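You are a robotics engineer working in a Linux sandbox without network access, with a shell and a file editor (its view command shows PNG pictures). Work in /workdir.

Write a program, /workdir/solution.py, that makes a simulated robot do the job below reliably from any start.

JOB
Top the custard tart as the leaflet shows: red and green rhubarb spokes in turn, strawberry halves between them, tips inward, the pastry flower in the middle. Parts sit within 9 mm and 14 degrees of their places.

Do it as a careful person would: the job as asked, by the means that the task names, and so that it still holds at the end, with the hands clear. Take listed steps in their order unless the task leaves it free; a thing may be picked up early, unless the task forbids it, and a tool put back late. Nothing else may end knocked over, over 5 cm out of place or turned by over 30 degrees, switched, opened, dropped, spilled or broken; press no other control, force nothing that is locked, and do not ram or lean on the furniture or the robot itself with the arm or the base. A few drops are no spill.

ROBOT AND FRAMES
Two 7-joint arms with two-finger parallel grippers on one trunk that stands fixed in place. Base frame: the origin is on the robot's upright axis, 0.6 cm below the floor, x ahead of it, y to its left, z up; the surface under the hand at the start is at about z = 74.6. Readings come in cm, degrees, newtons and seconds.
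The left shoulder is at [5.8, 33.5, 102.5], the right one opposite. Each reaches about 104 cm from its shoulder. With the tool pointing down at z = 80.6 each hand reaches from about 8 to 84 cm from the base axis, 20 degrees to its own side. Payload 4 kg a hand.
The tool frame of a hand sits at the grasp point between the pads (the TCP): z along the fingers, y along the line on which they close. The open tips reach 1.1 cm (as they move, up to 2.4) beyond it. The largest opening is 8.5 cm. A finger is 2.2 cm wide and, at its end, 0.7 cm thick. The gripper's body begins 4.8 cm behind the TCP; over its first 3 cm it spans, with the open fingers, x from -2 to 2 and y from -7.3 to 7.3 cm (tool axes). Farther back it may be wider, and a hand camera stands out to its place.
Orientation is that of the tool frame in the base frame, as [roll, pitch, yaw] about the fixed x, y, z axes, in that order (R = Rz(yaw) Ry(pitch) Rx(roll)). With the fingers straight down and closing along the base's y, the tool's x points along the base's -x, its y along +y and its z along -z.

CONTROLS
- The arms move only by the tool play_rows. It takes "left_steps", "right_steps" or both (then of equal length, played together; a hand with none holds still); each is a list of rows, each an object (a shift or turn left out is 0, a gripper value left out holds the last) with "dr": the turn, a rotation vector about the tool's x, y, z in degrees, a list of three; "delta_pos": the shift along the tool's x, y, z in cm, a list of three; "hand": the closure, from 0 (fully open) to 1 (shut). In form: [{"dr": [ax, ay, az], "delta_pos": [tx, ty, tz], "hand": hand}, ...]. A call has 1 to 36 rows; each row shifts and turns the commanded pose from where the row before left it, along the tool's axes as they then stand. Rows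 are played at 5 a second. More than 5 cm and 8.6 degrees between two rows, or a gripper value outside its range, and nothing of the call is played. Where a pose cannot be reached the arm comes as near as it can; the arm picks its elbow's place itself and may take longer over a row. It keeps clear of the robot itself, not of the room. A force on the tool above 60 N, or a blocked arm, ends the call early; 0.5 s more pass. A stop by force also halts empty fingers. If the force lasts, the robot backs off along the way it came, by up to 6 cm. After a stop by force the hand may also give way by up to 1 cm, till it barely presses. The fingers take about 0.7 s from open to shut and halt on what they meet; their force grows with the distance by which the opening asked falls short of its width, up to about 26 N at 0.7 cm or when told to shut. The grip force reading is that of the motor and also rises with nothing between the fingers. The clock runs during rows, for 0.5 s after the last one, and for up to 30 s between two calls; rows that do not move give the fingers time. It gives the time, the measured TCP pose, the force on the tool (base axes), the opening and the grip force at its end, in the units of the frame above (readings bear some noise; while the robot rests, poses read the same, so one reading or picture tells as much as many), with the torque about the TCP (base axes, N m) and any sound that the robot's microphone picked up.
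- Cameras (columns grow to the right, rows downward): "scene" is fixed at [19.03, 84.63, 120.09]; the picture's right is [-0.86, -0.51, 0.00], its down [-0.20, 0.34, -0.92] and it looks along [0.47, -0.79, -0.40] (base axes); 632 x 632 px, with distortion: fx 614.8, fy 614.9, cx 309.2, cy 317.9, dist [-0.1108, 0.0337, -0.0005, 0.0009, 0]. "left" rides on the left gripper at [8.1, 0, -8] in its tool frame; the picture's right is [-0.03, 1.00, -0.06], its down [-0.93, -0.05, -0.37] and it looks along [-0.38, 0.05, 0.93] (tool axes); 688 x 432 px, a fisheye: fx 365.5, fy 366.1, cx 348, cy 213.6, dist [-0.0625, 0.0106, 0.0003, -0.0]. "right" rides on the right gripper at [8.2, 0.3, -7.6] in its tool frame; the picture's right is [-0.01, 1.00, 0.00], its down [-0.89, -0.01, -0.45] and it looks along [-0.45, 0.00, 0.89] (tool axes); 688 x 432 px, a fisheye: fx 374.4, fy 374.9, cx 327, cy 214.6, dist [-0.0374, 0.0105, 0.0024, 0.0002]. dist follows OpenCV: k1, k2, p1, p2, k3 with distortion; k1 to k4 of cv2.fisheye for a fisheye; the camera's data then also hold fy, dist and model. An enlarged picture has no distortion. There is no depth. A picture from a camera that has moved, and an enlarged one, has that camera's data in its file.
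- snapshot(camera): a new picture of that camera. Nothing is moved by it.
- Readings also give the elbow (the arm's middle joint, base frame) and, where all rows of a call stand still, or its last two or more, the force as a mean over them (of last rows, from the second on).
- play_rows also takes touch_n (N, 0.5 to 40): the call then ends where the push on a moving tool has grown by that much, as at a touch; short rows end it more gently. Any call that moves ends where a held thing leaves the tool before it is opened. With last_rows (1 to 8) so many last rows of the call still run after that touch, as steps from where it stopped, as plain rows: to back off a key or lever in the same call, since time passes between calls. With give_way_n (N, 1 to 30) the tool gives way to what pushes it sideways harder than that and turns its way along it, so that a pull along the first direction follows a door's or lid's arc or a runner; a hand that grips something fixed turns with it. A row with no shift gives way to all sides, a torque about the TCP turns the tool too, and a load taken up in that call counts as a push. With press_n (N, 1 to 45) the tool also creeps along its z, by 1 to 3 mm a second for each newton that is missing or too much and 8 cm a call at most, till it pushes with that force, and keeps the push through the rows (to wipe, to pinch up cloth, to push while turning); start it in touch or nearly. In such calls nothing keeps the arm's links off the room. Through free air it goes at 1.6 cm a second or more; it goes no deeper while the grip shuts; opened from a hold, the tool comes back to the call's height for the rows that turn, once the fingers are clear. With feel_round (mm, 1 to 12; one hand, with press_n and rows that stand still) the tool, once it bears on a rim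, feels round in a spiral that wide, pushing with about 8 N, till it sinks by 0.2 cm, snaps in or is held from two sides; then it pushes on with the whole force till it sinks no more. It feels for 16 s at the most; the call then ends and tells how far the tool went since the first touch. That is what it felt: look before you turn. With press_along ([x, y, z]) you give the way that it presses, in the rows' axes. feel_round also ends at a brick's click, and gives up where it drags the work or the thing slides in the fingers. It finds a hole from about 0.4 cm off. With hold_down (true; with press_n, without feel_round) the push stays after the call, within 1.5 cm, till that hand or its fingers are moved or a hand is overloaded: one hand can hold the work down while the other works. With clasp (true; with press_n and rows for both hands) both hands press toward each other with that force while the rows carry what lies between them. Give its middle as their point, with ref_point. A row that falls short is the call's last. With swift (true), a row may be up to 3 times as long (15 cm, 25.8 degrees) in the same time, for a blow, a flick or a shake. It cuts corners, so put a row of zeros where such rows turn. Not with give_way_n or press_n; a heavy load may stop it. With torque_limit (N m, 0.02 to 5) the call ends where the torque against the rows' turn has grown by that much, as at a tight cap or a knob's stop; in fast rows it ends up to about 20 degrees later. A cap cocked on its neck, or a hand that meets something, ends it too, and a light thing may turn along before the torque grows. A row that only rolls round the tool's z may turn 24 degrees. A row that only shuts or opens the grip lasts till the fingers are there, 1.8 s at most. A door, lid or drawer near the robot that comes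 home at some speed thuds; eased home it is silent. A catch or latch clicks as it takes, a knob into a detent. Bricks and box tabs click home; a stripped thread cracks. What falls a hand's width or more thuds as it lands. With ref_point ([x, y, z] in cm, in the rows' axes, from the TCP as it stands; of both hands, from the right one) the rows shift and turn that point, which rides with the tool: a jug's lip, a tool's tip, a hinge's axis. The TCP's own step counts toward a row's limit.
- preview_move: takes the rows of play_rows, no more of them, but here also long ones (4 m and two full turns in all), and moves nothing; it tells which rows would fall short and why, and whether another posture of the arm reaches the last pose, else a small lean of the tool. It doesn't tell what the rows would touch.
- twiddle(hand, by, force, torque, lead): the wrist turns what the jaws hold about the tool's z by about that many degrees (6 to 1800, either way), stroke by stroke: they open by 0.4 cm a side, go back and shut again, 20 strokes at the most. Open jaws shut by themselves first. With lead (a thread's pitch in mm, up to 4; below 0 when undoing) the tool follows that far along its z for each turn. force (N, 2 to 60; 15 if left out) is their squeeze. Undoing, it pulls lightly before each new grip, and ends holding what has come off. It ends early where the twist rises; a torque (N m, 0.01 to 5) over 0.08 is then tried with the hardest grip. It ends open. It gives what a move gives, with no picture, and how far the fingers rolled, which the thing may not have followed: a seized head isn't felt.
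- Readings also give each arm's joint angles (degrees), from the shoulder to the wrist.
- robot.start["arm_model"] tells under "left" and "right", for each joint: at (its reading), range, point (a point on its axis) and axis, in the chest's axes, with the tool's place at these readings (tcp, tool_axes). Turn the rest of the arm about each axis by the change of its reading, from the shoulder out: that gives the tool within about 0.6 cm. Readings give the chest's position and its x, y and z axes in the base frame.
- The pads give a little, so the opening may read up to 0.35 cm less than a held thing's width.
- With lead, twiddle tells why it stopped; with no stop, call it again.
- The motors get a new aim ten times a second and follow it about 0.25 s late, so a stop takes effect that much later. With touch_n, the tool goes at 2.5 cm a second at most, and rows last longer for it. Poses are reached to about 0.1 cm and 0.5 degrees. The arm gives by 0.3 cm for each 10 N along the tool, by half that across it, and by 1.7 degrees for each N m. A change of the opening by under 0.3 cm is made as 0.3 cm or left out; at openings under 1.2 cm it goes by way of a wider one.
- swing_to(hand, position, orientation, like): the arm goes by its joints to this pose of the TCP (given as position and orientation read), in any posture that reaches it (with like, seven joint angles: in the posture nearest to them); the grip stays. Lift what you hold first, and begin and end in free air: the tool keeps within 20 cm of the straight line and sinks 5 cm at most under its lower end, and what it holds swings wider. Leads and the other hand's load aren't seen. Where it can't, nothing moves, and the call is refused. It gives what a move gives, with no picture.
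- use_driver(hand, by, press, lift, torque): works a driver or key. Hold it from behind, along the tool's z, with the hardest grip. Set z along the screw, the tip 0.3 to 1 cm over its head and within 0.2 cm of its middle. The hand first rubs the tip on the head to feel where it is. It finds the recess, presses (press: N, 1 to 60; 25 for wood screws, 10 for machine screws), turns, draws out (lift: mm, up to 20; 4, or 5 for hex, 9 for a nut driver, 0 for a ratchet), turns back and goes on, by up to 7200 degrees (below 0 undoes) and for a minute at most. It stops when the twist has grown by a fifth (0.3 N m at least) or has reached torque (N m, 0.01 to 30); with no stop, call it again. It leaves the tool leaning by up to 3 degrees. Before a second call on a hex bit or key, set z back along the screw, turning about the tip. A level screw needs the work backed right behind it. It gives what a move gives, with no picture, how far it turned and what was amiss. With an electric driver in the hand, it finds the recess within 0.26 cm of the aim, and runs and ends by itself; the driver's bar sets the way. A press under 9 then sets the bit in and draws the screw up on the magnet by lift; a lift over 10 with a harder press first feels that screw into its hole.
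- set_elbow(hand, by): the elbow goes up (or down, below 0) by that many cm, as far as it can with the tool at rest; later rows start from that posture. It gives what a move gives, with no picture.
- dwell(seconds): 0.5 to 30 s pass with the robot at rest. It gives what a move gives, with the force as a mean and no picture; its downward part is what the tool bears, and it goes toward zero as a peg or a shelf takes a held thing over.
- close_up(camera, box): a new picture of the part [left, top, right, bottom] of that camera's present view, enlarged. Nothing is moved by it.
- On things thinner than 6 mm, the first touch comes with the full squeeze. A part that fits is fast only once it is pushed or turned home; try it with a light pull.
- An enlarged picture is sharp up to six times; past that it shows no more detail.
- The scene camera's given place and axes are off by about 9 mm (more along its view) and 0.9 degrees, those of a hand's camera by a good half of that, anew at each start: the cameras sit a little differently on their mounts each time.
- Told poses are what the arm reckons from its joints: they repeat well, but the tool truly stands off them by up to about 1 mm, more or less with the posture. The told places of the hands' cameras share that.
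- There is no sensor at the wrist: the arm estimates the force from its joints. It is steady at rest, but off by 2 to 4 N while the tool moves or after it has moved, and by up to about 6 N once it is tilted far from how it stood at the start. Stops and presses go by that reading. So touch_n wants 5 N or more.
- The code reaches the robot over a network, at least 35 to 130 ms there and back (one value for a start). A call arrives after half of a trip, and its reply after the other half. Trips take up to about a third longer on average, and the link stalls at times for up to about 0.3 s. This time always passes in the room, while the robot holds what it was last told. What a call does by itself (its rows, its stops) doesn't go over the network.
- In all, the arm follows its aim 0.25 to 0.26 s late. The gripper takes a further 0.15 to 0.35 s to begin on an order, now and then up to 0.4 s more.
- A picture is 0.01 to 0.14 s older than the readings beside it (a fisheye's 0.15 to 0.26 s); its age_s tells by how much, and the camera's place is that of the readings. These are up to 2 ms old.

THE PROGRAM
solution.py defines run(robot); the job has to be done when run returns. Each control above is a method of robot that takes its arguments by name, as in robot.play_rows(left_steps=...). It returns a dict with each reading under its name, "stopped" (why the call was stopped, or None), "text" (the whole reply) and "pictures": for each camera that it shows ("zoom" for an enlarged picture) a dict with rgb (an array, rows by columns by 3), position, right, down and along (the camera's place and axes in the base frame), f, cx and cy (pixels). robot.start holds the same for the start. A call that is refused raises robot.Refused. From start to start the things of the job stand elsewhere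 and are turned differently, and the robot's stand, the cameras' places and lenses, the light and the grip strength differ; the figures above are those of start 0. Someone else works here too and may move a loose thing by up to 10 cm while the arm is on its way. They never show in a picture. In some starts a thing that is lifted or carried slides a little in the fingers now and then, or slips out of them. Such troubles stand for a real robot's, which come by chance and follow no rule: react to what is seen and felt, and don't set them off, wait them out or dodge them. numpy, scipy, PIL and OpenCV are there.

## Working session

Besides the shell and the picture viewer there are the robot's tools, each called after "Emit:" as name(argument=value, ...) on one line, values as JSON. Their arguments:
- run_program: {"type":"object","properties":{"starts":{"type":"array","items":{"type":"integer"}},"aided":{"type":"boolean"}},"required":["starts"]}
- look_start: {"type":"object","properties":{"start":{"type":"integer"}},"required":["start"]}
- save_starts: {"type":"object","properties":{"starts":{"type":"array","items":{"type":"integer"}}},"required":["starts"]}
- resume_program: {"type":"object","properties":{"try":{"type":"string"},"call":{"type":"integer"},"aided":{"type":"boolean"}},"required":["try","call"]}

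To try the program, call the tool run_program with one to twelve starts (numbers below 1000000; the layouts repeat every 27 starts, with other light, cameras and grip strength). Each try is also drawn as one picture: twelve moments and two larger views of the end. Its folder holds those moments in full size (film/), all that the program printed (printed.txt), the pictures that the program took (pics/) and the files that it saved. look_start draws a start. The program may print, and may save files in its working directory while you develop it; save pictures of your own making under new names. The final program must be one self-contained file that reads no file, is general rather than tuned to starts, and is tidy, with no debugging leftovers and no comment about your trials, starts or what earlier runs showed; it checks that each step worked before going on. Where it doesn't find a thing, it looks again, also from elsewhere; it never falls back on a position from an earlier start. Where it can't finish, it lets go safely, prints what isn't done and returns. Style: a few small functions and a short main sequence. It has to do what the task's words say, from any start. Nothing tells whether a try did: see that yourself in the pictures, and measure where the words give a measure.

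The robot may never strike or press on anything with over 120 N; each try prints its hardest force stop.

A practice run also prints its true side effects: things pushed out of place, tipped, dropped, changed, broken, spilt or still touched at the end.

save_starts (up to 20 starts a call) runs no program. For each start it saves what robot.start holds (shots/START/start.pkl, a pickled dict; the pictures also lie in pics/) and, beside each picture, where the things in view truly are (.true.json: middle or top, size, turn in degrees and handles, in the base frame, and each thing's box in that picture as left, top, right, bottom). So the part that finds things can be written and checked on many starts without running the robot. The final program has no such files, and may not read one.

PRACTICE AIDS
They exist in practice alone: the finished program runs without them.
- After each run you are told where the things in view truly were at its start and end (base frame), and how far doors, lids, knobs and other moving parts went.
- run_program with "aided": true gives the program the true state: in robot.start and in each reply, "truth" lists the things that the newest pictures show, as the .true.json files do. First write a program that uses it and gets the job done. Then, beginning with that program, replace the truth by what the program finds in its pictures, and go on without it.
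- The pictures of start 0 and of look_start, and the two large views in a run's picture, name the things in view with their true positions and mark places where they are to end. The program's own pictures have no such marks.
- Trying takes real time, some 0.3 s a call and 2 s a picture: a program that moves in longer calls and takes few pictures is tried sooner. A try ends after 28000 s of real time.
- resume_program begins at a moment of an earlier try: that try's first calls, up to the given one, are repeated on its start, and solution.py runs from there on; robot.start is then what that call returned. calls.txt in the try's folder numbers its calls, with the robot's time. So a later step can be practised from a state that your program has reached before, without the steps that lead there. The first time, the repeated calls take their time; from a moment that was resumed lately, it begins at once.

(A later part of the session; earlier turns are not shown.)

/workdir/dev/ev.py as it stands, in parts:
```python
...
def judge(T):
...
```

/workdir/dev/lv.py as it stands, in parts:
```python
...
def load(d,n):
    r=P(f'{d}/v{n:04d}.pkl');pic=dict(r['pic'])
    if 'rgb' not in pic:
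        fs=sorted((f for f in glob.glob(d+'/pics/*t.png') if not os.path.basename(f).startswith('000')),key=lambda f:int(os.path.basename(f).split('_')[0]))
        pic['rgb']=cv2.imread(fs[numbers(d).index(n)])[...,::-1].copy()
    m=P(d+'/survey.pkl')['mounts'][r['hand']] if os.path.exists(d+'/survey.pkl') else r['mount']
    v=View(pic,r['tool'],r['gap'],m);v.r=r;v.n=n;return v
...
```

Emit:
run_program(starts=[108,109,110,112,115,117,121,125,129,131,132,134])

```text
start 108: the program ran to its end; ended at 1869 s after 1130 calls; force stops 0; side effects: none; picture: runs/050_start108/film.png
truly, at the start (base frame, cm): custard tart middle [65.7, 4.0, 75.9], turned -106.0 degrees; red rhubarb stick middle [57.2, 40.3, 76.1], turned 119.0 degrees; green rhubarb stick middle [64.6, 35.7, 76.1], turned -53.0 degrees; red rhubarb stick middle [76.4, 27.8, 76.1], turned -175.0 degrees; green rhubarb stick middle [53.2, 23.4, 76.1], turned -51.0 degrees; red rhubarb stick middle [65.3, 21.9, 76.1], turned 10.0 degrees; green rhubarb stick middle [66.4, 25.6, 76.1], turned 177.0 degrees; red rhubarb stick middle [78.7, 40.7, 75.3], turned 176.0 degrees; green rhubarb stick middle [76.9, 20.4, 76.1], turned -72.0 degrees; strawberry half middle [51.2, -20.5, 76.2], turned 134.0 degrees; strawberry half middle [54.8, -22.0, 76.2], turned 123.0 degrees; strawberry half middle [69.9, -20.1, 76.2], turned 177.0 degrees; strawberry half middle [68.3, -14.7, 76.2], turned -177.0 degrees; strawberry half middle [65.0, -18.2, 76.2], turned 68.0 degrees; strawberry half middle [61.1, -29.5, 76.2], turned -20.0 degrees; strawberry half middle [74.4, -19.0, 76.2], turned -70.0 degrees
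truly, at the end (base frame, cm): custard tart middle [65.7, 4.0, 75.9], turned -106.0 degrees; red rhubarb stick middle [59.2, 3.7, 77.3], turned 4.0 degrees; green rhubarb stick middle [70.2, 8.6, 77.3], turned 46.0 degrees; red rhubarb stick middle [65.5, 10.5, 77.3], turned 92.0 degrees; green rhubarb stick middle [61.1, 8.3, 77.3], turned 137.0 degrees; red rhubarb stick middle [66.2, -2.3, 77.3], turned 96.0 degrees; green rhubarb stick middle [61.1, -0.8, 77.3], turned -133.0 degrees; red rhubarb stick middle [72.3, 4.3, 77.3], turned -180.0 degrees; green rhubarb stick middle [70.2, -0.4, 77.3], turned -43.0 degrees; strawberry half middle [62.4, 11.4, 77.4], turned -68.0 degrees; strawberry half middle [73.2, 7.3, 77.4], turned -157.0 degrees; strawberry half middle [58.0, 0.6, 77.4], turned 17.0 degrees; strawberry half middle [73.4, 1.0, 77.4], turned 159.0 degrees; strawberry half middle [68.6, 11.6, 77.4], turned -113.0 degrees; strawberry half middle [58.1, 6.8, 77.4], turned -23.0 degrees; strawberry half middle [62.9, -3.6, 77.4], turned 67.0 degrees
The tart is topped.

start 109: the program ran to its end; ended at 1820 s after 1128 calls; force stops 0; side effects: none; picture: runs/050_start109/film.png
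truly, at the start (base frame, cm): custard tart middle [61.7, -5.1, 75.4], turned -86.0 degrees; red rhubarb stick middle [75.4, -33.4, 75.6], turned 107.0 degrees; green rhubarb stick middle [55.2, 19.1, 75.6], turned -95.0 degrees; red rhubarb stick middle [72.4, 11.4, 75.6], turned -6.0 degrees; green rhubarb stick middle [61.1, 17.1, 75.6], turned -83.0 degrees; red rhubarb stick middle [68.7, 22.2, 75.6], turned -35.0 degrees; green rhubarb stick middle [66.7, 14.4, 75.6], turned -101.0 degrees; red rhubarb stick middle [77.2, 25.2, 75.6], turned -152.0 degrees; green rhubarb stick middle [59.1, 26.1, 75.6], turned 85.0 degrees; strawberry half middle [55.1, -21.6, 75.6], turned 72.0 degrees; strawberry half middle [49.1, -36.0, 74.8], turned -89.0 degrees; strawberry half middle [56.8, -36.3, 75.6], turned 9.0 degrees; strawberry half middle [61.5, 30.1, 75.6], turned 143.0 degrees; strawberry half middle [64.9, -26.9, 75.6], turned -87.0 degrees; strawberry half middle [62.0, -34.7, 75.6], turned -136.0 degrees; strawberry half middle [76.2, -26.9, 75.6], turned 3.0 degrees
truly, at the end (base frame, cm): custard tart middle [61.7, -5.1, 75.4], turned -86.0 degrees; red rhubarb stick middle [67.8, -4.6, 76.8], turned -178.0 degrees; green rhubarb stick middle [57.4, -9.8, 76.8], turned -134.0 degrees; red rhubarb stick middle [61.2, 1.3, 76.8], turned -84.0 degrees; green rhubarb stick middle [65.9, -0.5, 76.8], turned 49.0 degrees; red rhubarb stick middle [55.4, -5.4, 76.8], turned -176.0 degrees; green rhubarb stick middle [66.4, -9.3, 76.8], turned -42.0 degrees; red rhubarb stick middle [62.2, -11.5, 76.8], turned -85.0 degrees; green rhubarb stick middle [56.8, -0.9, 76.8], turned -40.0 degrees; strawberry half middle [54.4, -8.7, 76.8], turned 26.0 degrees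; strawberry half middle [64.3, 2.4, 76.8], turned -108.0 degrees; strawberry half middle [69.4, -7.8, 76.8], turned 158.0 degrees; strawberry half middle [69.2, -1.4, 76.8], turned -154.0 degrees; strawberry half middle [59.1, -12.8, 76.8], turned 69.0 degrees; strawberry half middle [54.0, -2.5, 76.8], turned -19.0 degrees; strawberry half middle [65.3, -12.4, 76.8], turned 113.0 degrees
The tart is topped.

start 110: the program ran to its end; ended at 2150 s after 1305 calls; force stops 0; side effects: none; picture: runs/050_start110/film.png
truly, at the start (base frame, cm): custard tart middle [66.2, 2.7, 74.7], turned -92.0 degrees; red rhubarb stick middle [72.2, 20.4, 74.9], turned 93.0 degrees; green rhubarb stick middle [63.9, 32.5, 74.9], turned -67.0 degrees; red rhubarb stick middle [50.2, 26.3, 74.1], turned 77.0 degrees; green rhubarb stick middle [66.5, 21.4, 74.9], turned 102.0 degrees; red rhubarb stick middle [69.2, 26.5, 74.9], turned -16.0 degrees; green rhubarb stick middle [59.4, 38.9, 74.4], turned -13.0 degrees; red rhubarb stick middle [73.7, 39.4, 74.5], turned 133.0 degrees; green rhubarb stick middle [55.3, 29.6, 74.9], turned 42.0 degrees; strawberry half middle [74.5, -18.2, 74.9], turned 114.0 degrees; strawberry half middle [52.4, -15.7, 74.1], turned -36.0 degrees; strawberry half middle [58.7, -27.1, 74.9], turned 145.0 degrees; strawberry half middle [60.3, -21.1, 74.9], turned -60.0 degrees; strawberry half middle [79.3, -19.3, 74.9], turned 41.0 degrees; strawberry half middle [58.8, -16.6, 74.9], turned 24.0 degrees; strawberry half middle [66.7, -14.2, 74.9], turned -103.0 degrees
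truly, at the end (base frame, cm): custard tart middle [66.2, 2.7, 74.7], turned -92.0 degrees; red rhubarb stick middle [66.1, 9.0, 76.1], turned -90.0 degrees; green rhubarb stick middle [61.3, -1.7, 76.1], turned -138.0 degrees; red rhubarb stick middle [72.5, 2.5, 76.1], turned -1.0 degrees; green rhubarb stick middle [70.8, 6.8, 76.1], turned -139.0 degrees; red rhubarb stick middle [59.7, 2.9, 76.1], turned 178.0 degrees; green rhubarb stick middle [70.4, -2.0, 76.1], turned -47.0 degrees; red rhubarb stick middle [65.7, -3.6, 76.1], turned -92.0 degrees; green rhubarb stick middle [62.1, 7.3, 76.1], turned -48.0 degrees; strawberry half middle [73.4, -0.8, 76.1], turned 154.0 degrees; strawberry half middle [58.6, -0.1, 76.1], turned 17.0 degrees; strawberry half middle [69.6, 10.0, 76.1], turned -118.0 degrees; strawberry half middle [62.7, -4.8, 76.1], turned 65.0 degrees; strawberry half middle [68.8, -4.9, 76.1], turned 108.0 degrees; strawberry half middle [73.7, 5.2, 76.1], turned -165.0 degrees; strawberry half middle [63.3, 10.3, 76.1], turned -73.0 degrees
The tart is topped.

start 112: the program ran to its end; ended at 2149 s after 1283 calls; force stops 0; side effects: none; picture: runs/050_start112/film.png
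truly, at the start (base frame, cm): custard tart middle [66.7, 1.5, 74.8], turned -76.0 degrees; red rhubarb stick middle [73.9, 22.7, 75.0], turned -162.0 degrees; green rhubarb stick middle [56.8, 15.0, 75.0], turned 33.0 degrees; red rhubarb stick middle [56.3, 29.9, 75.0], turned 166.0 degrees; green rhubarb stick middle [74.4, 29.1, 75.0], turned 171.0 degrees; red rhubarb stick middle [62.3, 20.3, 75.0], turned 119.0 degrees; green rhubarb stick middle [49.0, 23.1, 74.3], turned -78.0 degrees; red rhubarb stick middle [74.0, 38.9, 74.8], turned -108.0 degrees; green rhubarb stick middle [68.3, 19.6, 75.0], turned 100.0 degrees; strawberry half middle [61.9, -15.3, 75.0], turned -146.0 degrees; strawberry half middle [59.9, -24.9, 75.0], turned 93.0 degrees; strawberry half middle [63.2, -27.8, 75.0], turned 80.0 degrees; strawberry half middle [57.0, -19.1, 74.2], turned -157.0 degrees; strawberry half middle [85.6, -25.6, 74.2], turned -39.0 degrees; strawberry half middle [73.2, -22.2, 75.0], turned 99.0 degrees; strawberry half middle [64.6, -21.0, 75.0], turned 173.0 degrees
truly, at the end (base frame, cm): custard tart middle [66.7, 1.5, 74.8], turned -76.0 degrees; red rhubarb stick middle [60.4, 2.0, 76.2], turned 174.0 degrees; green rhubarb stick middle [62.3, 6.1, 76.2], turned -46.0 degrees; red rhubarb stick middle [67.4, 7.7, 76.2], turned -98.0 degrees; green rhubarb stick middle [71.7, 5.9, 76.2], turned 40.0 degrees; red rhubarb stick middle [66.1, -4.8, 76.2], turned 86.0 degrees; green rhubarb stick middle [70.7, -3.2, 76.2], turned 130.0 degrees; red rhubarb stick middle [72.9, 1.2, 76.2], turned 180.0 degrees; green rhubarb stick middle [61.9, -2.6, 76.2], turned 41.0 degrees; strawberry half middle [74.4, 4.1, 76.2], turned -163.0 degrees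; strawberry half middle [59.5, 5.2, 76.2], turned -30.0 degrees; strawberry half middle [64.2, 9.2, 76.2], turned -72.0 degrees; strawberry half middle [58.8, -0.9, 76.2], turned 12.0 degrees; strawberry half middle [69.2, -6.3, 76.2], turned 108.0 degrees; strawberry half middle [70.4, 8.6, 76.2], turned -120.0 degrees; strawberry half middle [73.9, -2.2, 76.2], turned 152.0 degrees
The tart is topped.

start 115: the program ran to its end; ended at 1946 s after 1172 calls; force stops 0; side effects: none; picture: runs/050_start115/film.png
truly, at the start (base frame, cm): custard tart middle [69.3, -5.7, 76.0], turned -179.0 degrees; red rhubarb stick middle [63.8, 16.0, 76.1], turned -42.0 degrees; green rhubarb stick middle [58.4, 15.9, 76.1], turned -99.0 degrees; red rhubarb stick middle [77.8, 17.4, 76.1], turned 75.0 degrees; green rhubarb stick middle [61.6, 29.7, 76.1], turned -3.0 degrees; red rhubarb stick middle [71.5, 26.0, 76.1], turned -166.0 degrees; green rhubarb stick middle [70.4, 14.7, 76.1], turned 134.0 degrees; red rhubarb stick middle [81.3, 25.2, 76.1], turned -110.0 degrees; green rhubarb stick middle [59.2, 23.6, 76.1], turned 171.0 degrees; strawberry half middle [59.4, -21.5, 75.4], turned 18.0 degrees; strawberry half middle [57.6, -36.2, 76.2], turned -28.0 degrees; strawberry half middle [58.1, -42.5, 76.2], turned -164.0 degrees; strawberry half middle [67.5, -23.1, 76.2], turned -52.0 degrees; strawberry half middle [70.6, -33.3, 76.2], turned -140.0 degrees; strawberry half middle [69.9, -39.9, 76.2], turned -12.0 degrees; strawberry half middle [74.1, -23.2, 76.2], turned 49.0 degrees
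truly, at the end (base frame, cm): custard tart middle [69.3, -5.7, 76.0], turned -179.0 degrees; red rhubarb stick middle [68.9, 0.5, 77.3], turned 93.0 degrees; green rhubarb stick middle [64.8, -10.4, 77.3], turned -131.0 degrees; red rhubarb stick middle [69.1, -11.9, 77.3], turned 90.0 degrees; green rhubarb stick middle [73.7, -1.1, 77.3], turned -135.0 degrees; red rhubarb stick middle [62.4, -5.6, 77.3], turned -179.0 degrees; green rhubarb stick middle [73.7, -10.1, 77.3], turned 137.0 degrees; red rhubarb stick middle [75.7, -5.3, 77.3], turned -179.0 degrees; green rhubarb stick middle [64.4, -1.3, 77.3], turned 137.0 degrees; strawberry half middle [61.8, -2.7, 77.4], turned -21.0 degrees; strawberry half middle [72.1, 1.8, 77.4], turned -112.0 degrees; strawberry half middle [72.3, -13.2, 77.4], turned 110.0 degrees; strawberry half middle [76.5, -2.4, 77.4], turned -160.0 degrees; strawberry half middle [76.7, -8.6, 77.4], turned 157.0 degrees; strawberry half middle [65.8, 1.7, 77.4], turned -68.0 degrees; strawberry half middle [61.7, -8.9, 77.4], turned 23.0 degrees
The tart is topped.

start 117: the program ran to its end; ended at 1896 s after 1145 calls; force stops 0; side effects: none; picture: runs/050_start117/film.png
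truly, at the start (base frame, cm): custard tart middle [69.5, 7.2, 75.2], turned -82.0 degrees; red rhubarb stick middle [74.1, 43.8, 75.3], turned 12.0 degrees; green rhubarb stick middle [61.0, 26.5, 75.3], turned 167.0 degrees; red rhubarb stick middle [67.7, 31.8, 75.3], turned -17.0 degrees; green rhubarb stick middle [60.6, 36.9, 75.3], turned 1.0 degrees; red rhubarb stick middle [74.4, 29.3, 75.3], turned -167.0 degrees; green rhubarb stick middle [67.6, 40.2, 75.3], turned -101.0 degrees; red rhubarb stick middle [81.0, 41.0, 75.3], turned -6.0 degrees; green rhubarb stick middle [81.5, 36.8, 75.3], turned 18.0 degrees; strawberry half middle [82.7, -6.0, 74.6], turned 174.0 degrees; strawberry half middle [56.2, -16.7, 75.4], turned -7.0 degrees; strawberry half middle [63.3, -14.2, 75.4], turned 153.0 degrees; strawberry half middle [69.7, -10.7, 75.4], turned 47.0 degrees; strawberry half middle [68.6, -16.9, 75.4], turned 81.0 degrees; strawberry half middle [63.6, -9.1, 75.4], turned 157.0 degrees; strawberry half middle [76.4, -15.2, 75.4], turned 122.0 degrees
truly, at the end (base frame, cm): custard tart middle [69.5, 7.2, 75.2], turned -82.0 degrees; red rhubarb stick middle [69.4, 0.7, 76.5], turned 90.0 degrees; green rhubarb stick middle [64.8, 2.6, 76.5], turned -136.0 degrees; red rhubarb stick middle [69.4, 13.4, 76.5], turned 90.0 degrees; green rhubarb stick middle [74.4, 11.6, 76.5], turned -136.0 degrees; red rhubarb stick middle [63.2, 7.0, 76.5], turned -177.0 degrees; green rhubarb stick middle [65.4, 11.9, 76.5], turned 131.0 degrees; red rhubarb stick middle [76.1, 7.1, 76.5], turned 0.0 degrees; green rhubarb stick middle [74.1, 2.5, 76.5], turned -46.0 degrees; strawberry half middle [72.7, 14.5, 76.6], turned -115.0 degrees; strawberry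 half middle [61.9, 10.4, 76.6], turned -28.0 degrees; strawberry half middle [72.6, -0.5, 76.6], turned 110.0 degrees; strawberry half middle [66.1, -0.3, 76.6], turned 64.0 degrees; strawberry half middle [76.9, 3.9, 76.6], turned 155.0 degrees; strawberry half middle [66.5, 14.7, 76.6], turned -71.0 degrees; strawberry half middle [62.0, 4.2, 76.6], turned 20.0 degrees
The tart is topped.

start 121: the program ran to its end; ended at 1892 s after 1241 calls; force stops 0; side effects: none; picture: runs/050_start121/film.png
truly, at the start (base frame, cm): custard tart middle [64.5, 16.4, 74.5], turned -65.0 degrees; red rhubarb stick middle [59.4, 36.9, 74.6], turned 91.0 degrees; green rhubarb stick middle [66.9, 48.1, 74.6], turned 35.0 degrees; red rhubarb stick middle [69.9, 43.1, 74.6], turned 60.0 degrees; green rhubarb stick middle [64.5, 33.7, 74.6], turned -169.0 degrees; red rhubarb stick middle [77.5, 41.0, 73.8], turned -87.0 degrees; green rhubarb stick middle [54.1, 27.8, 73.8], turned 10.0 degrees; red rhubarb stick middle [75.6, 50.4, 74.6], turned 32.0 degrees; green rhubarb stick middle [54.9, 44.7, 74.6], turned 130.0 degrees; strawberry half middle [59.6, -8.5, 74.7], turned -156.0 degrees; strawberry half middle [72.8, -17.5, 74.7], turned 3.0 degrees; strawberry half middle [58.2, -11.8, 74.7], turned -176.0 degrees; strawberry half middle [63.7, -3.7, 74.7], turned -21.0 degrees; strawberry half middle [72.3, -10.1, 74.7], turned 113.0 degrees; strawberry half middle [73.3, -1.5, 74.7], turned 100.0 degrees; strawberry half middle [54.2, -1.1, 73.9], turned 91.0 degrees
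truly, at the end (base frame, cm): custard tart middle [64.5, 16.4, 74.5], turned -65.0 degrees; red rhubarb stick middle [58.1, 16.5, 75.8], turned -3.0 degrees; green rhubarb stick middle [60.3, 21.0, 75.8], turned -47.0 degrees; red rhubarb stick middle [64.7, 22.6, 75.8], turned -93.0 degrees; green rhubarb stick middle [59.5, 12.0, 75.8], turned -137.0 degrees; red rhubarb stick middle [70.9, 16.0, 75.8], turned -3.0 degrees; green rhubarb stick middle [68.6, 11.8, 75.8], turned 131.0 degrees; red rhubarb stick middle [64.4, 10.1, 75.8], turned 88.0 degrees; green rhubarb stick middle [69.0, 20.8, 75.8], turned -134.0 degrees; strawberry half middle [67.4, 8.6, 75.9], turned 109.0 degrees; strawberry half middle [57.2, 19.7, 75.9], turned -26.0 degrees; strawberry half middle [72.2, 19.3, 75.9], turned -160.0 degrees; strawberry half middle [56.9, 13.5, 75.9], turned 19.0 degrees; strawberry half middle [67.8, 23.8, 75.9], turned -115.0 degrees; strawberry half middle [61.7, 23.9, 75.9], turned -72.0 degrees; strawberry half middle [71.7, 13.0, 75.9], turned 155.0 degrees
The tart is topped.

start 125: the program ran to its end; ended at 2173 s after 1350 calls; force stops 0; side effects: none; picture: runs/050_start125/film.png
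truly, at the start (base frame, cm): custard tart middle [69.5, 3.0, 75.6], turned -104.0 degrees; red rhubarb stick middle [72.8, 26.3, 75.8], turned 59.0 degrees; green rhubarb stick middle [54.1, 26.6, 75.8], turned 85.0 degrees; red rhubarb stick middle [62.4, 36.2, 75.8], turned 153.0 degrees; green rhubarb stick middle [60.0, 29.2, 75.8], turned 3.0 degrees; red rhubarb stick middle [65.5, 23.3, 75.8], turned 164.0 degrees; green rhubarb stick middle [67.9, 37.2, 75.8], turned -69.0 degrees; red rhubarb stick middle [69.9, 40.6, 75.8], turned -90.0 degrees; green rhubarb stick middle [54.5, 34.9, 75.8], turned -126.0 degrees; strawberry half middle [62.1, -13.5, 75.8], turned -119.0 degrees; strawberry half middle [56.4, -14.9, 75.8], turned -163.0 degrees; strawberry half middle [56.9, -21.6, 75.8], turned 108.0 degrees; strawberry half middle [64.9, -18.2, 75.8], turned 14.0 degrees; strawberry half middle [58.1, -25.6, 75.8], turned 45.0 degrees; strawberry half middle [66.4, -29.0, 75.8], turned -131.0 degrees; strawberry half middle [74.8, -13.6, 75.8], turned 74.0 degrees
truly, at the end (base frame, cm): custard tart middle [69.5, 3.0, 75.6], turned -104.0 degrees; red rhubarb stick middle [69.7, -3.3, 77.0], turned 92.0 degrees; green rhubarb stick middle [73.6, 7.8, 77.0], turned -131.0 degrees; red rhubarb stick middle [63.3, 2.3, 77.0], turned 8.0 degrees; green rhubarb stick middle [65.2, -1.8, 77.0], turned 49.0 degrees; red rhubarb stick middle [68.9, 9.4, 77.0], turned -83.0 degrees; green rhubarb stick middle [74.3, -1.1, 77.0], turned -39.0 degrees; red rhubarb stick middle [75.8, 3.6, 77.0], turned 8.0 degrees; green rhubarb stick middle [64.6, 7.2, 77.0], turned 140.0 degrees; strawberry half middle [76.7, 6.7, 77.0], turned -154.0 degrees; strawberry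 half middle [65.7, 10.6, 77.0], turned -71.0 degrees; strawberry half middle [77.1, 0.5, 77.0], turned 159.0 degrees; strawberry half middle [62.2, -0.6, 77.0], turned 25.0 degrees; strawberry half middle [66.9, -4.7, 77.0], turned 71.0 degrees; strawberry half middle [72.1, 10.6, 77.0], turned -109.0 degrees; strawberry half middle [73.2, -4.4, 77.0], turned 115.0 degrees
The tart is topped.

start 129: the program ran to its end; ended at 1993 s after 1189 calls; force stops 0; side effects: none; picture: runs/050_start129/film.png
truly, at the start (base frame, cm): custard tart middle [67.4, -3.0, 75.8], turned -95.0 degrees; red rhubarb stick middle [54.4, 19.8, 75.9], turned 61.0 degrees; green rhubarb stick middle [72.8, 10.7, 75.9], turned 0.0 degrees; red rhubarb stick middle [64.5, 30.4, 75.9], turned 134.0 degrees; green rhubarb stick middle [65.5, 23.9, 75.9], turned -25.0 degrees; red rhubarb stick middle [78.0, 28.2, 75.9], turned -109.0 degrees; green rhubarb stick middle [56.2, 30.4, 75.9], turned 140.0 degrees; red rhubarb stick middle [73.8, 32.4, 75.5], turned -77.0 degrees; green rhubarb stick middle [72.4, 16.3, 75.9], turned 82.0 degrees; strawberry half middle [72.4, -22.1, 76.0], turned 156.0 degrees; strawberry half middle [59.8, -26.6, 76.0], turned 127.0 degrees; strawberry half middle [55.8, -26.0, 76.0], turned 123.0 degrees; strawberry half middle [55.3, -32.0, 76.0], turned -131.0 degrees; strawberry half middle [81.0, -35.3, 75.2], turned 89.0 degrees; strawberry half middle [79.8, -22.6, 76.0], turned -64.0 degrees; strawberry half middle [67.5, -27.3, 76.0], turned -19.0 degrees
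truly, at the end (base frame, cm): custard tart middle [67.4, -3.0, 75.8], turned -95.0 degrees; red rhubarb stick middle [66.8, 3.3, 77.1], turned -83.0 degrees; green rhubarb stick middle [62.6, 1.1, 77.1], turned -41.0 degrees; red rhubarb stick middle [61.1, -3.2, 77.1], turned 2.0 degrees; green rhubarb stick middle [72.2, -7.2, 77.1], turned -42.0 degrees; red rhubarb stick middle [73.9, -2.7, 77.1], turned -180.0 degrees; green rhubarb stick middle [63.2, -7.5, 77.1], turned 47.0 degrees; red rhubarb stick middle [67.8, -9.3, 77.1], turned -85.0 degrees; green rhubarb stick middle [71.3, 2.2, 77.1], turned -127.0 degrees; strawberry half middle [64.0, 3.9, 77.2], turned -68.0 degrees; strawberry half middle [59.8, -0.4, 77.2], turned -20.0 degrees; strawberry half middle [60.1, -6.6, 77.2], turned 24.0 degrees; strawberry half middle [70.0, 4.7, 77.2], turned -110.0 degrees; strawberry half middle [74.7, 0.7, 77.2], turned -156.0 degrees; strawberry half middle [70.9, -10.3, 77.2], turned 116.0 degrees; strawberry half middle [64.9, -10.7, 77.2], turned 72.0 degrees
The tart is topped.

start 131: the program ran to its end; ended at 1938 s after 1260 calls; force stops 0; side effects: none; picture: runs/050_start131/film.png
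truly, at the start (base frame, cm): custard tart middle [60.6, 0.9, 74.8], turned -70.0 degrees; red rhubarb stick middle [60.0, 31.6, 75.0], turned -63.0 degrees; green rhubarb stick middle [65.3, 19.6, 75.0], turned 35.0 degrees; red rhubarb stick middle [66.9, 27.1, 75.0], turned -80.0 degrees; green rhubarb stick middle [58.1, 16.0, 74.2], turned 163.0 degrees; red rhubarb stick middle [75.6, 31.6, 75.0], turned 0.0 degrees; green rhubarb stick middle [81.2, 35.4, 74.6], turned 43.0 degrees; red rhubarb stick middle [56.0, 27.2, 75.0], turned -91.0 degrees; green rhubarb stick middle [76.2, 21.1, 75.0], turned 107.0 degrees; strawberry half middle [57.1, -21.6, 75.0], turned 129.0 degrees; strawberry half middle [52.6, -23.6, 75.0], turned 93.0 degrees; strawberry half middle [52.0, -15.3, 74.8], turned 168.0 degrees; strawberry half middle [53.1, -28.3, 75.0], turned 174.0 degrees; strawberry half middle [62.3, -26.3, 75.0], turned -80.0 degrees; strawberry half middle [58.3, -33.7, 75.0], turned -29.0 degrees; strawberry half middle [72.7, -15.8, 75.0], turned 138.0 degrees
truly, at the end (base frame, cm): custard tart middle [60.6, 0.9, 74.8], turned -70.0 degrees; red rhubarb stick middle [54.2, 0.5, 76.2], turned -175.0 degrees; green rhubarb stick middle [64.8, 5.7, 76.2], turned -130.0 degrees; red rhubarb stick middle [60.8, -5.5, 76.2], turned -88.0 degrees; green rhubarb stick middle [56.2, -3.7, 76.2], turned 47.0 degrees; red rhubarb stick middle [60.2, 7.5, 76.2], turned -87.0 degrees; green rhubarb stick middle [65.2, -3.5, 76.2], turned -43.0 degrees; red rhubarb stick middle [66.9, 1.0, 76.2], turned -1.0 degrees; green rhubarb stick middle [56.1, 5.4, 76.2], turned -46.0 degrees; strawberry half middle [67.9, 4.1, 76.2], turned -158.0 degrees; strawberry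 half middle [68.2, -2.0, 76.2], turned 156.0 degrees; strawberry half middle [52.9, 3.8, 76.2], turned -22.0 degrees; strawberry half middle [63.5, 8.4, 76.2], turned -112.0 degrees; strawberry half middle [53.1, -2.5, 76.2], turned 19.0 degrees; strawberry half middle [57.3, 8.3, 76.2], turned -68.0 degrees; strawberry half middle [63.9, -6.6, 76.2], turned 112.0 degrees
The tart is topped.

start 132: the program ran to its end; ended at 2264 s after 1372 calls; force stops 0; side effects: none; picture: runs/050_start132/film.png
truly, at the start (base frame, cm): custard tart middle [67.2, 6.9, 76.3], turned -88.0 degrees; red rhubarb stick middle [54.4, 31.0, 76.4], turned -78.0 degrees; green rhubarb stick middle [63.9, 25.6, 76.4], turned 142.0 degrees; red rhubarb stick middle [71.8, 24.5, 76.4], turned 1.0 degrees; green rhubarb stick middle [61.8, 34.2, 76.4], turned -9.0 degrees; red rhubarb stick middle [80.7, 37.6, 76.4], turned -36.0 degrees; green rhubarb stick middle [59.2, 41.5, 76.4], turned -120.0 degrees; red rhubarb stick middle [69.5, 40.6, 76.4], turned -2.0 degrees; green rhubarb stick middle [74.7, 32.4, 76.4], turned -142.0 degrees; strawberry half middle [57.3, -9.3, 76.5], turned -73.0 degrees; strawberry half middle [52.5, -16.0, 76.5], turned -173.0 degrees; strawberry half middle [50.4, -12.1, 76.5], turned 78.0 degrees; strawberry half middle [59.5, -13.7, 76.5], turned -87.0 degrees; strawberry half middle [76.1, -15.0, 75.7], turned -112.0 degrees; strawberry half middle [63.5, -20.7, 76.5], turned -17.0 degrees; strawberry half middle [72.4, -10.2, 76.5], turned 38.0 degrees
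truly, at the end (base frame, cm): custard tart middle [67.2, 6.9, 76.3], turned -88.0 degrees; red rhubarb stick middle [67.4, 0.5, 77.6], turned -87.0 degrees; green rhubarb stick middle [62.3, 11.0, 77.6], turned -40.0 degrees; red rhubarb stick middle [60.7, 6.9, 77.6], turned 0.0 degrees; green rhubarb stick middle [71.7, 11.6, 77.6], turned -133.0 degrees; red rhubarb stick middle [73.5, 7.3, 77.6], turned 5.0 degrees; green rhubarb stick middle [62.6, 2.4, 77.6], turned -135.0 degrees; red rhubarb stick middle [66.9, 13.2, 77.6], turned 92.0 degrees; green rhubarb stick middle [71.9, 2.5, 77.6], turned 136.0 degrees; strawberry half middle [74.5, 10.4, 77.7], turned -157.0 degrees; strawberry half middle [59.8, 3.5, 77.7], turned 22.0 degrees; strawberry half middle [59.6, 9.6, 77.7], turned -22.0 degrees; strawberry half middle [63.6, 14.4, 77.7], turned -69.0 degrees; strawberry half middle [70.5, -0.3, 77.7], turned 112.0 degrees; strawberry half middle [69.9, 14.5, 77.7], turned -113.0 degrees; strawberry half middle [64.4, -0.7, 77.7], turned 65.0 degrees
The tart is topped.

start 134: the program ran to its end; ended at 2153 s after 1322 calls; force stops 0; side effects: none; picture: runs/050_start134/film.png
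truly, at the start (base frame, cm): custard tart middle [64.7, 0.2, 74.9], turned -90.0 degrees; red rhubarb stick middle [69.5, 35.5, 74.6], turned 172.0 degrees; green rhubarb stick middle [51.7, 19.4, 75.1], turned -80.0 degrees; red rhubarb stick middle [78.9, 33.4, 74.3], turned 118.0 degrees; green rhubarb stick middle [60.2, 24.0, 75.1], turned -16.0 degrees; red rhubarb stick middle [67.2, 20.8, 75.1], turned 169.0 degrees; green rhubarb stick middle [71.9, 18.5, 75.1], turned 73.0 degrees; red rhubarb stick middle [70.2, 27.1, 75.1], turned -64.0 degrees; green rhubarb stick middle [54.9, 31.5, 75.1], turned -44.0 degrees; strawberry half middle [57.0, -18.6, 75.1], turned 158.0 degrees; strawberry half middle [58.1, -24.0, 75.1], turned -16.0 degrees; strawberry half middle [54.3, -30.2, 75.1], turned 68.0 degrees; strawberry half middle [73.5, -17.0, 75.1], turned 173.0 degrees; strawberry half middle [62.3, -15.7, 75.1], turned -124.0 degrees; strawberry half middle [67.6, -31.9, 75.1], turned 41.0 degrees; strawberry half middle [81.0, -25.4, 74.8], turned -58.0 degrees
truly, at the end (base frame, cm): custard tart middle [64.7, 0.2, 74.9], turned -90.0 degrees; red rhubarb stick middle [64.4, -6.2, 76.3], turned 87.0 degrees; green rhubarb stick middle [69.2, 4.4, 76.3], turned 45.0 degrees; red rhubarb stick middle [71.0, 0.3, 76.3], turned -177.0 degrees; green rhubarb stick middle [60.1, -4.3, 76.3], turned -134.0 degrees; red rhubarb stick middle [64.8, 6.5, 76.3], turned 88.0 degrees; green rhubarb stick middle [68.9, -4.5, 76.3], turned 133.0 degrees; red rhubarb stick middle [58.2, 0.3, 76.3], turned 177.0 degrees; green rhubarb stick middle [60.2, 4.5, 76.3], turned 135.0 degrees; strawberry half middle [57.2, 3.5, 76.3], turned -26.0 degrees;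 strawberry half middle [72.0, -3.0, 76.3], turned 156.0 degrees; strawberry half middle [57.2, -2.6, 76.3], turned 22.0 degrees; strawberry half middle [61.4, -7.3, 76.3], turned 65.0 degrees; strawberry half middle [67.6, -7.3, 76.3], turned 109.0 degrees; strawberry half middle [72.3, 3.2, 76.3], turned -161.0 degrees; strawberry half middle [61.7, 7.4, 76.3], turned -69.0 degrees
The tart is topped.
```

```bash
cd /workdir && cat > dev/ev50.py <<'E'
import sys; sys.path.insert(0,'dev')
from ev import judge
D={
108:"65.7 4.0 0|59.2 3.7 4|70.2 8.6 46|65.5 10.5 92|61.1 8.3 137|66.2 -2.3 96|61.1 -0.8 -133|72.3 4.3 -180|70.2 -0.4 -43|62.4 11.4 -68|73.2 7.3 -157|58.0 0.6 17|73.4 1.0 159|68.6 11.6 -113|58.1 6.8 -23|62.9 -3.6 67",
109:"61.7 -5.1 0|67.8 -4.6 -178|57.4 -9.8 -134|61.2 1.3 -84|65.9 -0.5 49|55.4 -5.4 -176|66.4 -9.3 -42|62.2 -11.5 -85|56.8 -0.9 -40|54.4 -8.7 26|64.3 2.4 -108|69.4 -7.8 158|69.2 -1.4 -154|59.1 -12.8 69|54.0 -2.5 -19|65.3 -12.4 113",
110:"66.2 2.7 0|66.1 9.0 -90|61.3 -1.7 -138|72.5 2.5 -1|70.8 6.8 -139|59.7 2.9 178|70.4 -2.0 -47|65.7 -3.6 -92|62.1 7.3 -48|73.4 -0.8 154|58.6 -0.1 17|69.6 10.0 -118|62.7 -4.8 65|68.8 -4.9 108|73.7 5.2 -165|63.3 10.3 -73",
112:"66.7 1.5 0|60.4 2.0 174|62.3 6.1 -46|67.4 7.7 -98|71.7 5.9 40|66.1 -4.8 86|70.7 -3.2 130|72.9 1.2 180|61.9 -2.6 41|74.4 4.1 -163|59.5 5.2 -30|64.2 9.2 -72|58.8 -0.9 12|69.2 -6.3 108|70.4 8.6 -120|73.9 -2.2 152",
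115:"69.3 -5.7 0|68.9 0.5 93|64.8 -10.4 -131|69.1 -11.9 90|73.7 -1.1 -135|62.4 -5.6 -179|73.7 -10.1 137|75.7 -5.3 -179|64.4 -1.3 137|61.8 -2.7 -21|72.1 1.8 -112|72.3 -13.2 110|76.5 -2.4 -160|76.7 -8.6 157|65.8 1.7 -68|61.7 -8.9 23",
117:"69.5 7.2 0|69.4 0.7 90|64.8 2.6 -136|69.4 13.4 90|74.4 11.6 -136|63.2 7.0 -177|65.4 11.9 131|76.1 7.1 0|74.1 2.5 -46|72.7 14.5 -115|61.9 10.4 -28|72.6 -0.5 110|66.1 -0.3 64|76.9 3.9 155|66.5 14.7 -71|62.0 4.2 20",
121:"64.5 16.4 0|58.1 16.5 -3|60.3 21.0 -47|64.7 22.6 -93|59.5 12.0 -137|70.9 16.0 -3|68.6 11.8 131|64.4 10.1 88|69.0 20.8 -134|67.4 8.6 109|57.2 19.7 -26|72.2 19.3 -160|56.9 13.5 19|67.8 23.8 -115|61.7 23.9 -72|71.7 13.0 155",
125:"69.5 3.0 0|69.7 -3.3 92|73.6 7.8 -131|63.3 2.3 8|65.2 -1.8 49|68.9 9.4 -83|74.3 -1.1 -39|75.8 3.6 8|64.6 7.2 140|76.7 6.7 -154|65.7 10.6 -71|77.1 0.5 159|62.2 -0.6 25|66.9 -4.7 71|72.1 10.6 -109|73.2 -4.4 115",
129:"67.4 -3.0 0|66.8 3.3 -83|62.6 1.1 -41|61.1 -3.2 2|72.2 -7.2 -42|73.9 -2.7 -180|63.2 -7.5 47|67.8 -9.3 -85|71.3 2.2 -127|64.0 3.9 -68|59.8 -0.4 -20|60.1 -6.6 24|70.0 4.7 -110|74.7 0.7 -156|70.9 -10.3 116|64.9 -10.7 72",
131:"60.6 0.9 0|54.2 0.5 -175|64.8 5.7 -130|60.8 -5.5 -88|56.2 -3.7 47|60.2 7.5 -87|65.2 -3.5 -43|66.9 1.0 -1|56.1 5.4 -46|67.9 4.1 -158|68.2 -2.0 156|52.9 3.8 -22|63.5 8.4 -112|53.1 -2.5 19|57.3 8.3 -68|63.9 -6.6 112",
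132:"67.2 6.9 0|67.4 0.5 -87|62.3 11.0 -40|60.7 6.9 0|71.7 11.6 -133|73.5 7.3 5|62.6 2.4 -135|66.9 13.2 92|71.9 2.5 136|74.5 10.4 -157|59.8 3.5 22|59.6 9.6 -22|63.6 14.4 -69|70.5 -0.3 112|69.9 14.5 -113|64.4 -0.7 65",
134:"64.7 0.2 0|64.4 -6.2 87|69.2 4.4 45|71.0 0.3 -177|60.1 -4.3 -134|64.8 6.5 88|68.9 -4.5 133|58.2 0.3 177|60.2 4.5 135|57.2 3.5 -26|72.0 -3.0 156|57.2 -2.6 22|61.4 -7.3 65|67.6 -7.3 109|72.3 3.2 -161|61.7 7.4 -69"}
N=['custard']+['red','green']*4+['straw']*7
if __name__=='__main__':
  for s,t in D.items():
    R=[list(map(float,x.split())) for x in t.split('|')]
    print(s,judge([dict(name=n,centre=[r[0],r[1],0],yaw=r[2]) for n,r in zip(N,R)]))
E
python dev/ev50.py; ls runs/050_start108 runs/050_start108/film; ls runs/050_start108/pics | tail -10; f=$(ls runs/050_start108/pics/*.json | tail -1); cat $f; tail -12 runs/050_start108/calls.txt | cut -c1-200
```

```text
108 OK  n15 sticks max 0.32cm 4deg; berries max 0.29cm, yaws [-2, -1, -7, 0, -2, -2, -2] z 0.0..0.0
109 OK  n15 sticks max 0.30cm 3deg; berries max 0.23cm, yaws [0, 1, -3, 0, -2, 0, -3] z 0.0..0.0
110 OK  n15 sticks max 0.42cm 3deg; berries max 0.29cm, yaws [-1, -3, -3, 0, -2, -5, -3] z 0.0..0.0
112 OK  n15 sticks max 0.36cm 4deg; berries max 0.20cm, yaws [-1, -3, 0, -6, 0, -3, -1] z 0.0..0.0
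115 OK  n15 sticks max 0.56cm 3deg; berries max 0.28cm, yaws [0, -1, -4, -4, -2, -2, -1] z 0.0..0.0
117 OK  n15 sticks max 0.36cm 4deg; berries max 0.18cm, yaws [-2, -4, -2, -2, -2, -2, -2] z 0.0..0.0
121 OK  n15 sticks max 0.32cm 3deg; berries max 0.20cm, yaws [-2, -2, 0, -2, 0, -2, 0] z 0.0..0.0
125 OK  n15 sticks max 0.29cm 4deg; berries max 0.37cm, yaws [-1, -8, -3, -2, -1, -1, -2] z 0.0..0.0
129 OK  n15 sticks max 0.48cm 4deg; berries max 0.44cm, yaws [-4, -2, -2, -2, -2, 0, 0] z 0.0..0.0
131 OK  n15 sticks max 0.29cm 3deg; berries max 0.18cm, yaws [-2, -3, -1, -1, -5, -2, -2] z 0.0..0.0
132 OK  n15 sticks max 0.35cm 2deg; berries max 0.22cm, yaws [-2, -3, -2, -4, -3, -3, -5] z 0.0..0.0
134 OK  n15 sticks max 0.31cm 4deg; berries max 0.36cm, yaws [-2, 0, 0, -2, -2, -2, 0] z 0.0..0.0
runs/050_start108:
calls.txt
film
film.png
pics
printed.txt
solution.py

runs/050_start108/film:
00_0s.png
01_66s.png
02_107s.png
03_219s.png
04_302s.png
05_464s.png
06_635s.png
07_919s.png
08_1075s.png
09_1332s.png
10_1556s.png
11_1869s.png
909_right.json
909_right.png
916_left.json
916_left.png
970_left.json
970_left.png
979_left.json
979_left.png
985_right.json
985_right.png
{"position": [56.85, -27.47, 93.37], "right": [0.3935, 0.9187, 0.0336], "down": [0.9142, -0.395, 0.0904], "along": [0.0962, -0.0049, -0.9953], "f": 387.4, "cx": 346.0, "cy": 211.0, "fy": 388.0, "dist": [-0.0663, 0.0126, 0.0019, 0.0003], "model": "fisheye", "age_s": 0.2}1119 1839.0 s dwell
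1120 1839.2 s snapshot
1121 1844.8 s swing_to
1122 1846.0 s dwell
1123 1846.1 s snapshot
1124 1851.4 s swing_to
1125 1852.6 s dwell
1126 1852.7 s snapshot
1127 1858.2 s swing_to
1128 1859.4 s dwell
1129 1859.5 s snapshot
1130 1868.8 s swing_to
```

View /workdir/runs/050_start108/film.png

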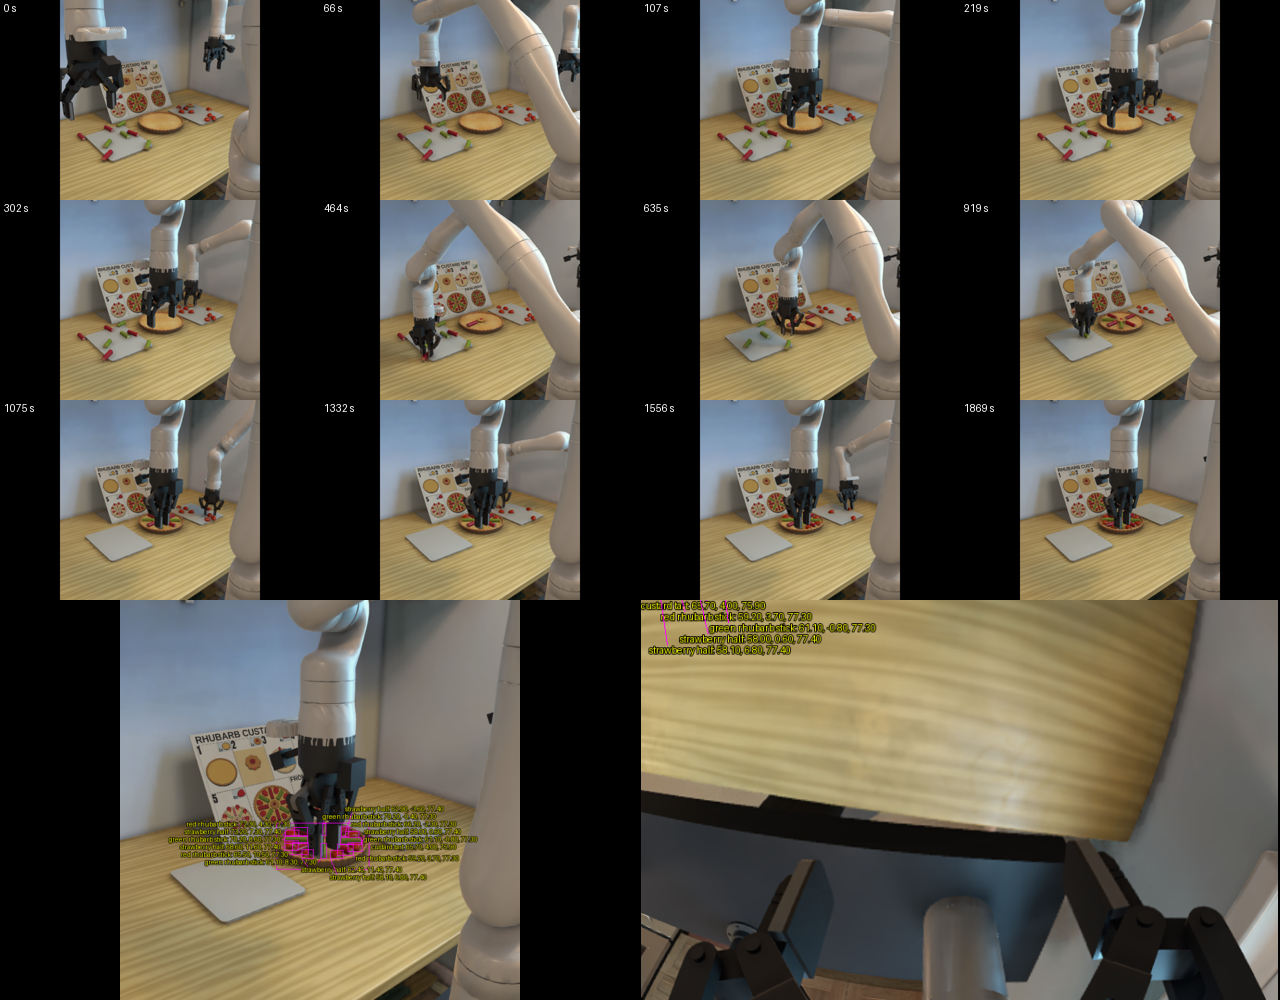

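```bash
cd /workdir && cat > dev/fin50.py <<'E'
# independent check of flower and 8th berry: rectify last four hand pictures, register each to the true parts, average
import sys,glob,json,re,cv2,numpy as np
from scipy import ndimage
sys.path.insert(0,'dev')
import importlib
RUN=sys.argv[1]; D=importlib.import_module('ev'+RUN[1:]).D
wrap=lambda a,p=360:(a+p/2)%p-p/2
S=20;H=12.0;n=int(2*H*S)
Z=dict(zip(D,map(float,sys.argv[2].split(','))))
def rect(f,c,z):
    j=json.load(open(f[:-4]+'.json'));im=cv2.imread(f)
    v,u=np.mgrid[0:n,0:n];P=np.stack([c[0]+H-v/S,c[1]+H-u/S,np.full(u.shape,z)],-1)
    L=(P-j['position'])@np.array([j['right'],j['down'],j['along']]).T
    r=np.hypot(L[...,0],L[...,1])+1e-9;t=np.arctan2(r,L[...,2]);s=t*np.polyval([*j['dist'][::-1],1],t*t)/r
    return cv2.remap(im,(L[...,0]*s*j['f']+j['cx']).astype('f4'),(L[...,1]*s*j['fy']+j['cy']).astype('f4'),cv2.INTER_CUBIC)
T=[]
for s,t in D.items():
    R=np.array([list(map(float,x.split())) for x in t.split('|')]);c=R[0]
    px=lambda p:((c[1]+H-p[1])*S,(c[0]+H-p[0])*S)
    fs=sorted(glob.glob(f'runs/{RUN}_start{s}/pics/*.png'),key=lambda f:int(re.findall(r'(\d+)_[a-z]+\.png',f)[0]))[-4:]
    tm=np.zeros((n,n),'f4')
    for i,r in enumerate(R[1:9]):
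        d=np.array([np.cos(np.radians(r[2])),np.sin(np.radians(r[2]))]);e=np.array([-d[1],d[0]])
        cv2.fillConvexPoly(tm,np.int32([px(r[:2]+a*2.9*d+b*.9*e) for a,b in((1,1),(1,-1),(-1,-1),(-1,1))]),1 if i%2==0 else -.5)
    ims=[]
    for f in fs:
        im=rect(f,c,Z[s]+.1);l=np.log(im.astype('f4')+3);red=cv2.GaussianBlur(l[...,2]-l[...,1],(0,0),1.5)
        m=cv2.matchTemplate(red,tm[30:-30,30:-30],cv2.TM_CCOEFF_NORMED);dy,dx=np.array(np.unravel_index(m.argmax(),m.shape))-30
        ims.append(cv2.warpAffine(im,np.float32([[1,0,-dx],[0,1,-dy]]),(n,n)))
    im=np.mean(ims,0)
    ang=np.degrees(np.arctan2(R[1:,1]-c[1],R[1:,0]-c[0]));a0=ang[0]+np.mean(wrap(ang-ang[0],22.5))
    l=np.log(im+3);red=l[...,2]-l[...,1];v,u=np.mgrid[0:n,0:n];X,Y=H-v/S,H-u/S
    w=np.hypot(X,Y)<1.9;m=w&(red>(np.percentile(red[w],95)+np.percentile(red[w],30))/2);fx,fy=X[m].mean(),Y[m].mean()
    A=np.radians(np.arange(360));br=np.mean([ndimage.map_coordinates(l.mean(-1),[(H-fx-r*np.cos(A))*S,(H-fy-r*np.sin(A))*S],order=1) for r in(1.3,1.5,1.7)],0)
    cr=(ndimage.gaussian_filter1d(br,7.5,mode='wrap')-ndimage.gaussian_filter1d(br,1.8,mode='wrap')).reshape(8,45).sum(0).argmax()
    miss=[a for a in a0+22.5+45*np.arange(8) if abs(wrap(ang[8:]-a)).min()>15][0];b=8.13*np.array([np.cos(np.radians(miss)),np.sin(np.radians(miss))])
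    print(s,f'flower off {np.hypot(fx,fy):.2f} cm, petals {wrap(cr+22.5-a0,45):.0f} deg')
    im=np.clip(im*200/np.percentile(im,97),0,255).astype('u1').copy()
    I=lambda p:tuple(int(round(q)) for q in px(c[:2]+p))
    cv2.circle(im,I(b),18,(255,255,0),1);cv2.line(im,I(b*1.25),I(b*.72),(255,255,0),1);cv2.circle(im,I(0*b),18,(255,255,0),1)
    cv2.putText(im,str(s),(5,22),0,.7,(255,255,255),2);T.append(im)
while len(T)%4:T.append(0*T[0])
cv2.imwrite(f'dev/fin{RUN}.png',np.vstack([np.hstack(T[i:i+4]) for i in range(0,len(T),4)]))
E
python dev/fin50.py 050 77.3,76.8,76.1,76.2,77.3,76.5,75.8,77.0,77.1,76.2,77.6,76.3
```

```text
108 flower off 0.18 cm, petals -2 deg
109 flower off 0.22 cm, petals -1 deg
110 flower off 0.07 cm, petals -2 deg
112 flower off 0.05 cm, petals -8 deg
115 flower off 0.20 cm, petals -3 deg
117 flower off 0.14 cm, petals 1 deg
121 flower off 0.12 cm, petals -0 deg
125 flower off 0.10 cm, petals -1 deg
129 flower off 0.15 cm, petals -1 deg
131 flower off 0.08 cm, petals -1 deg
132 flower off 0.07 cm, petals -3 deg
134 flower off 0.17 cm, petals -10 deg
```

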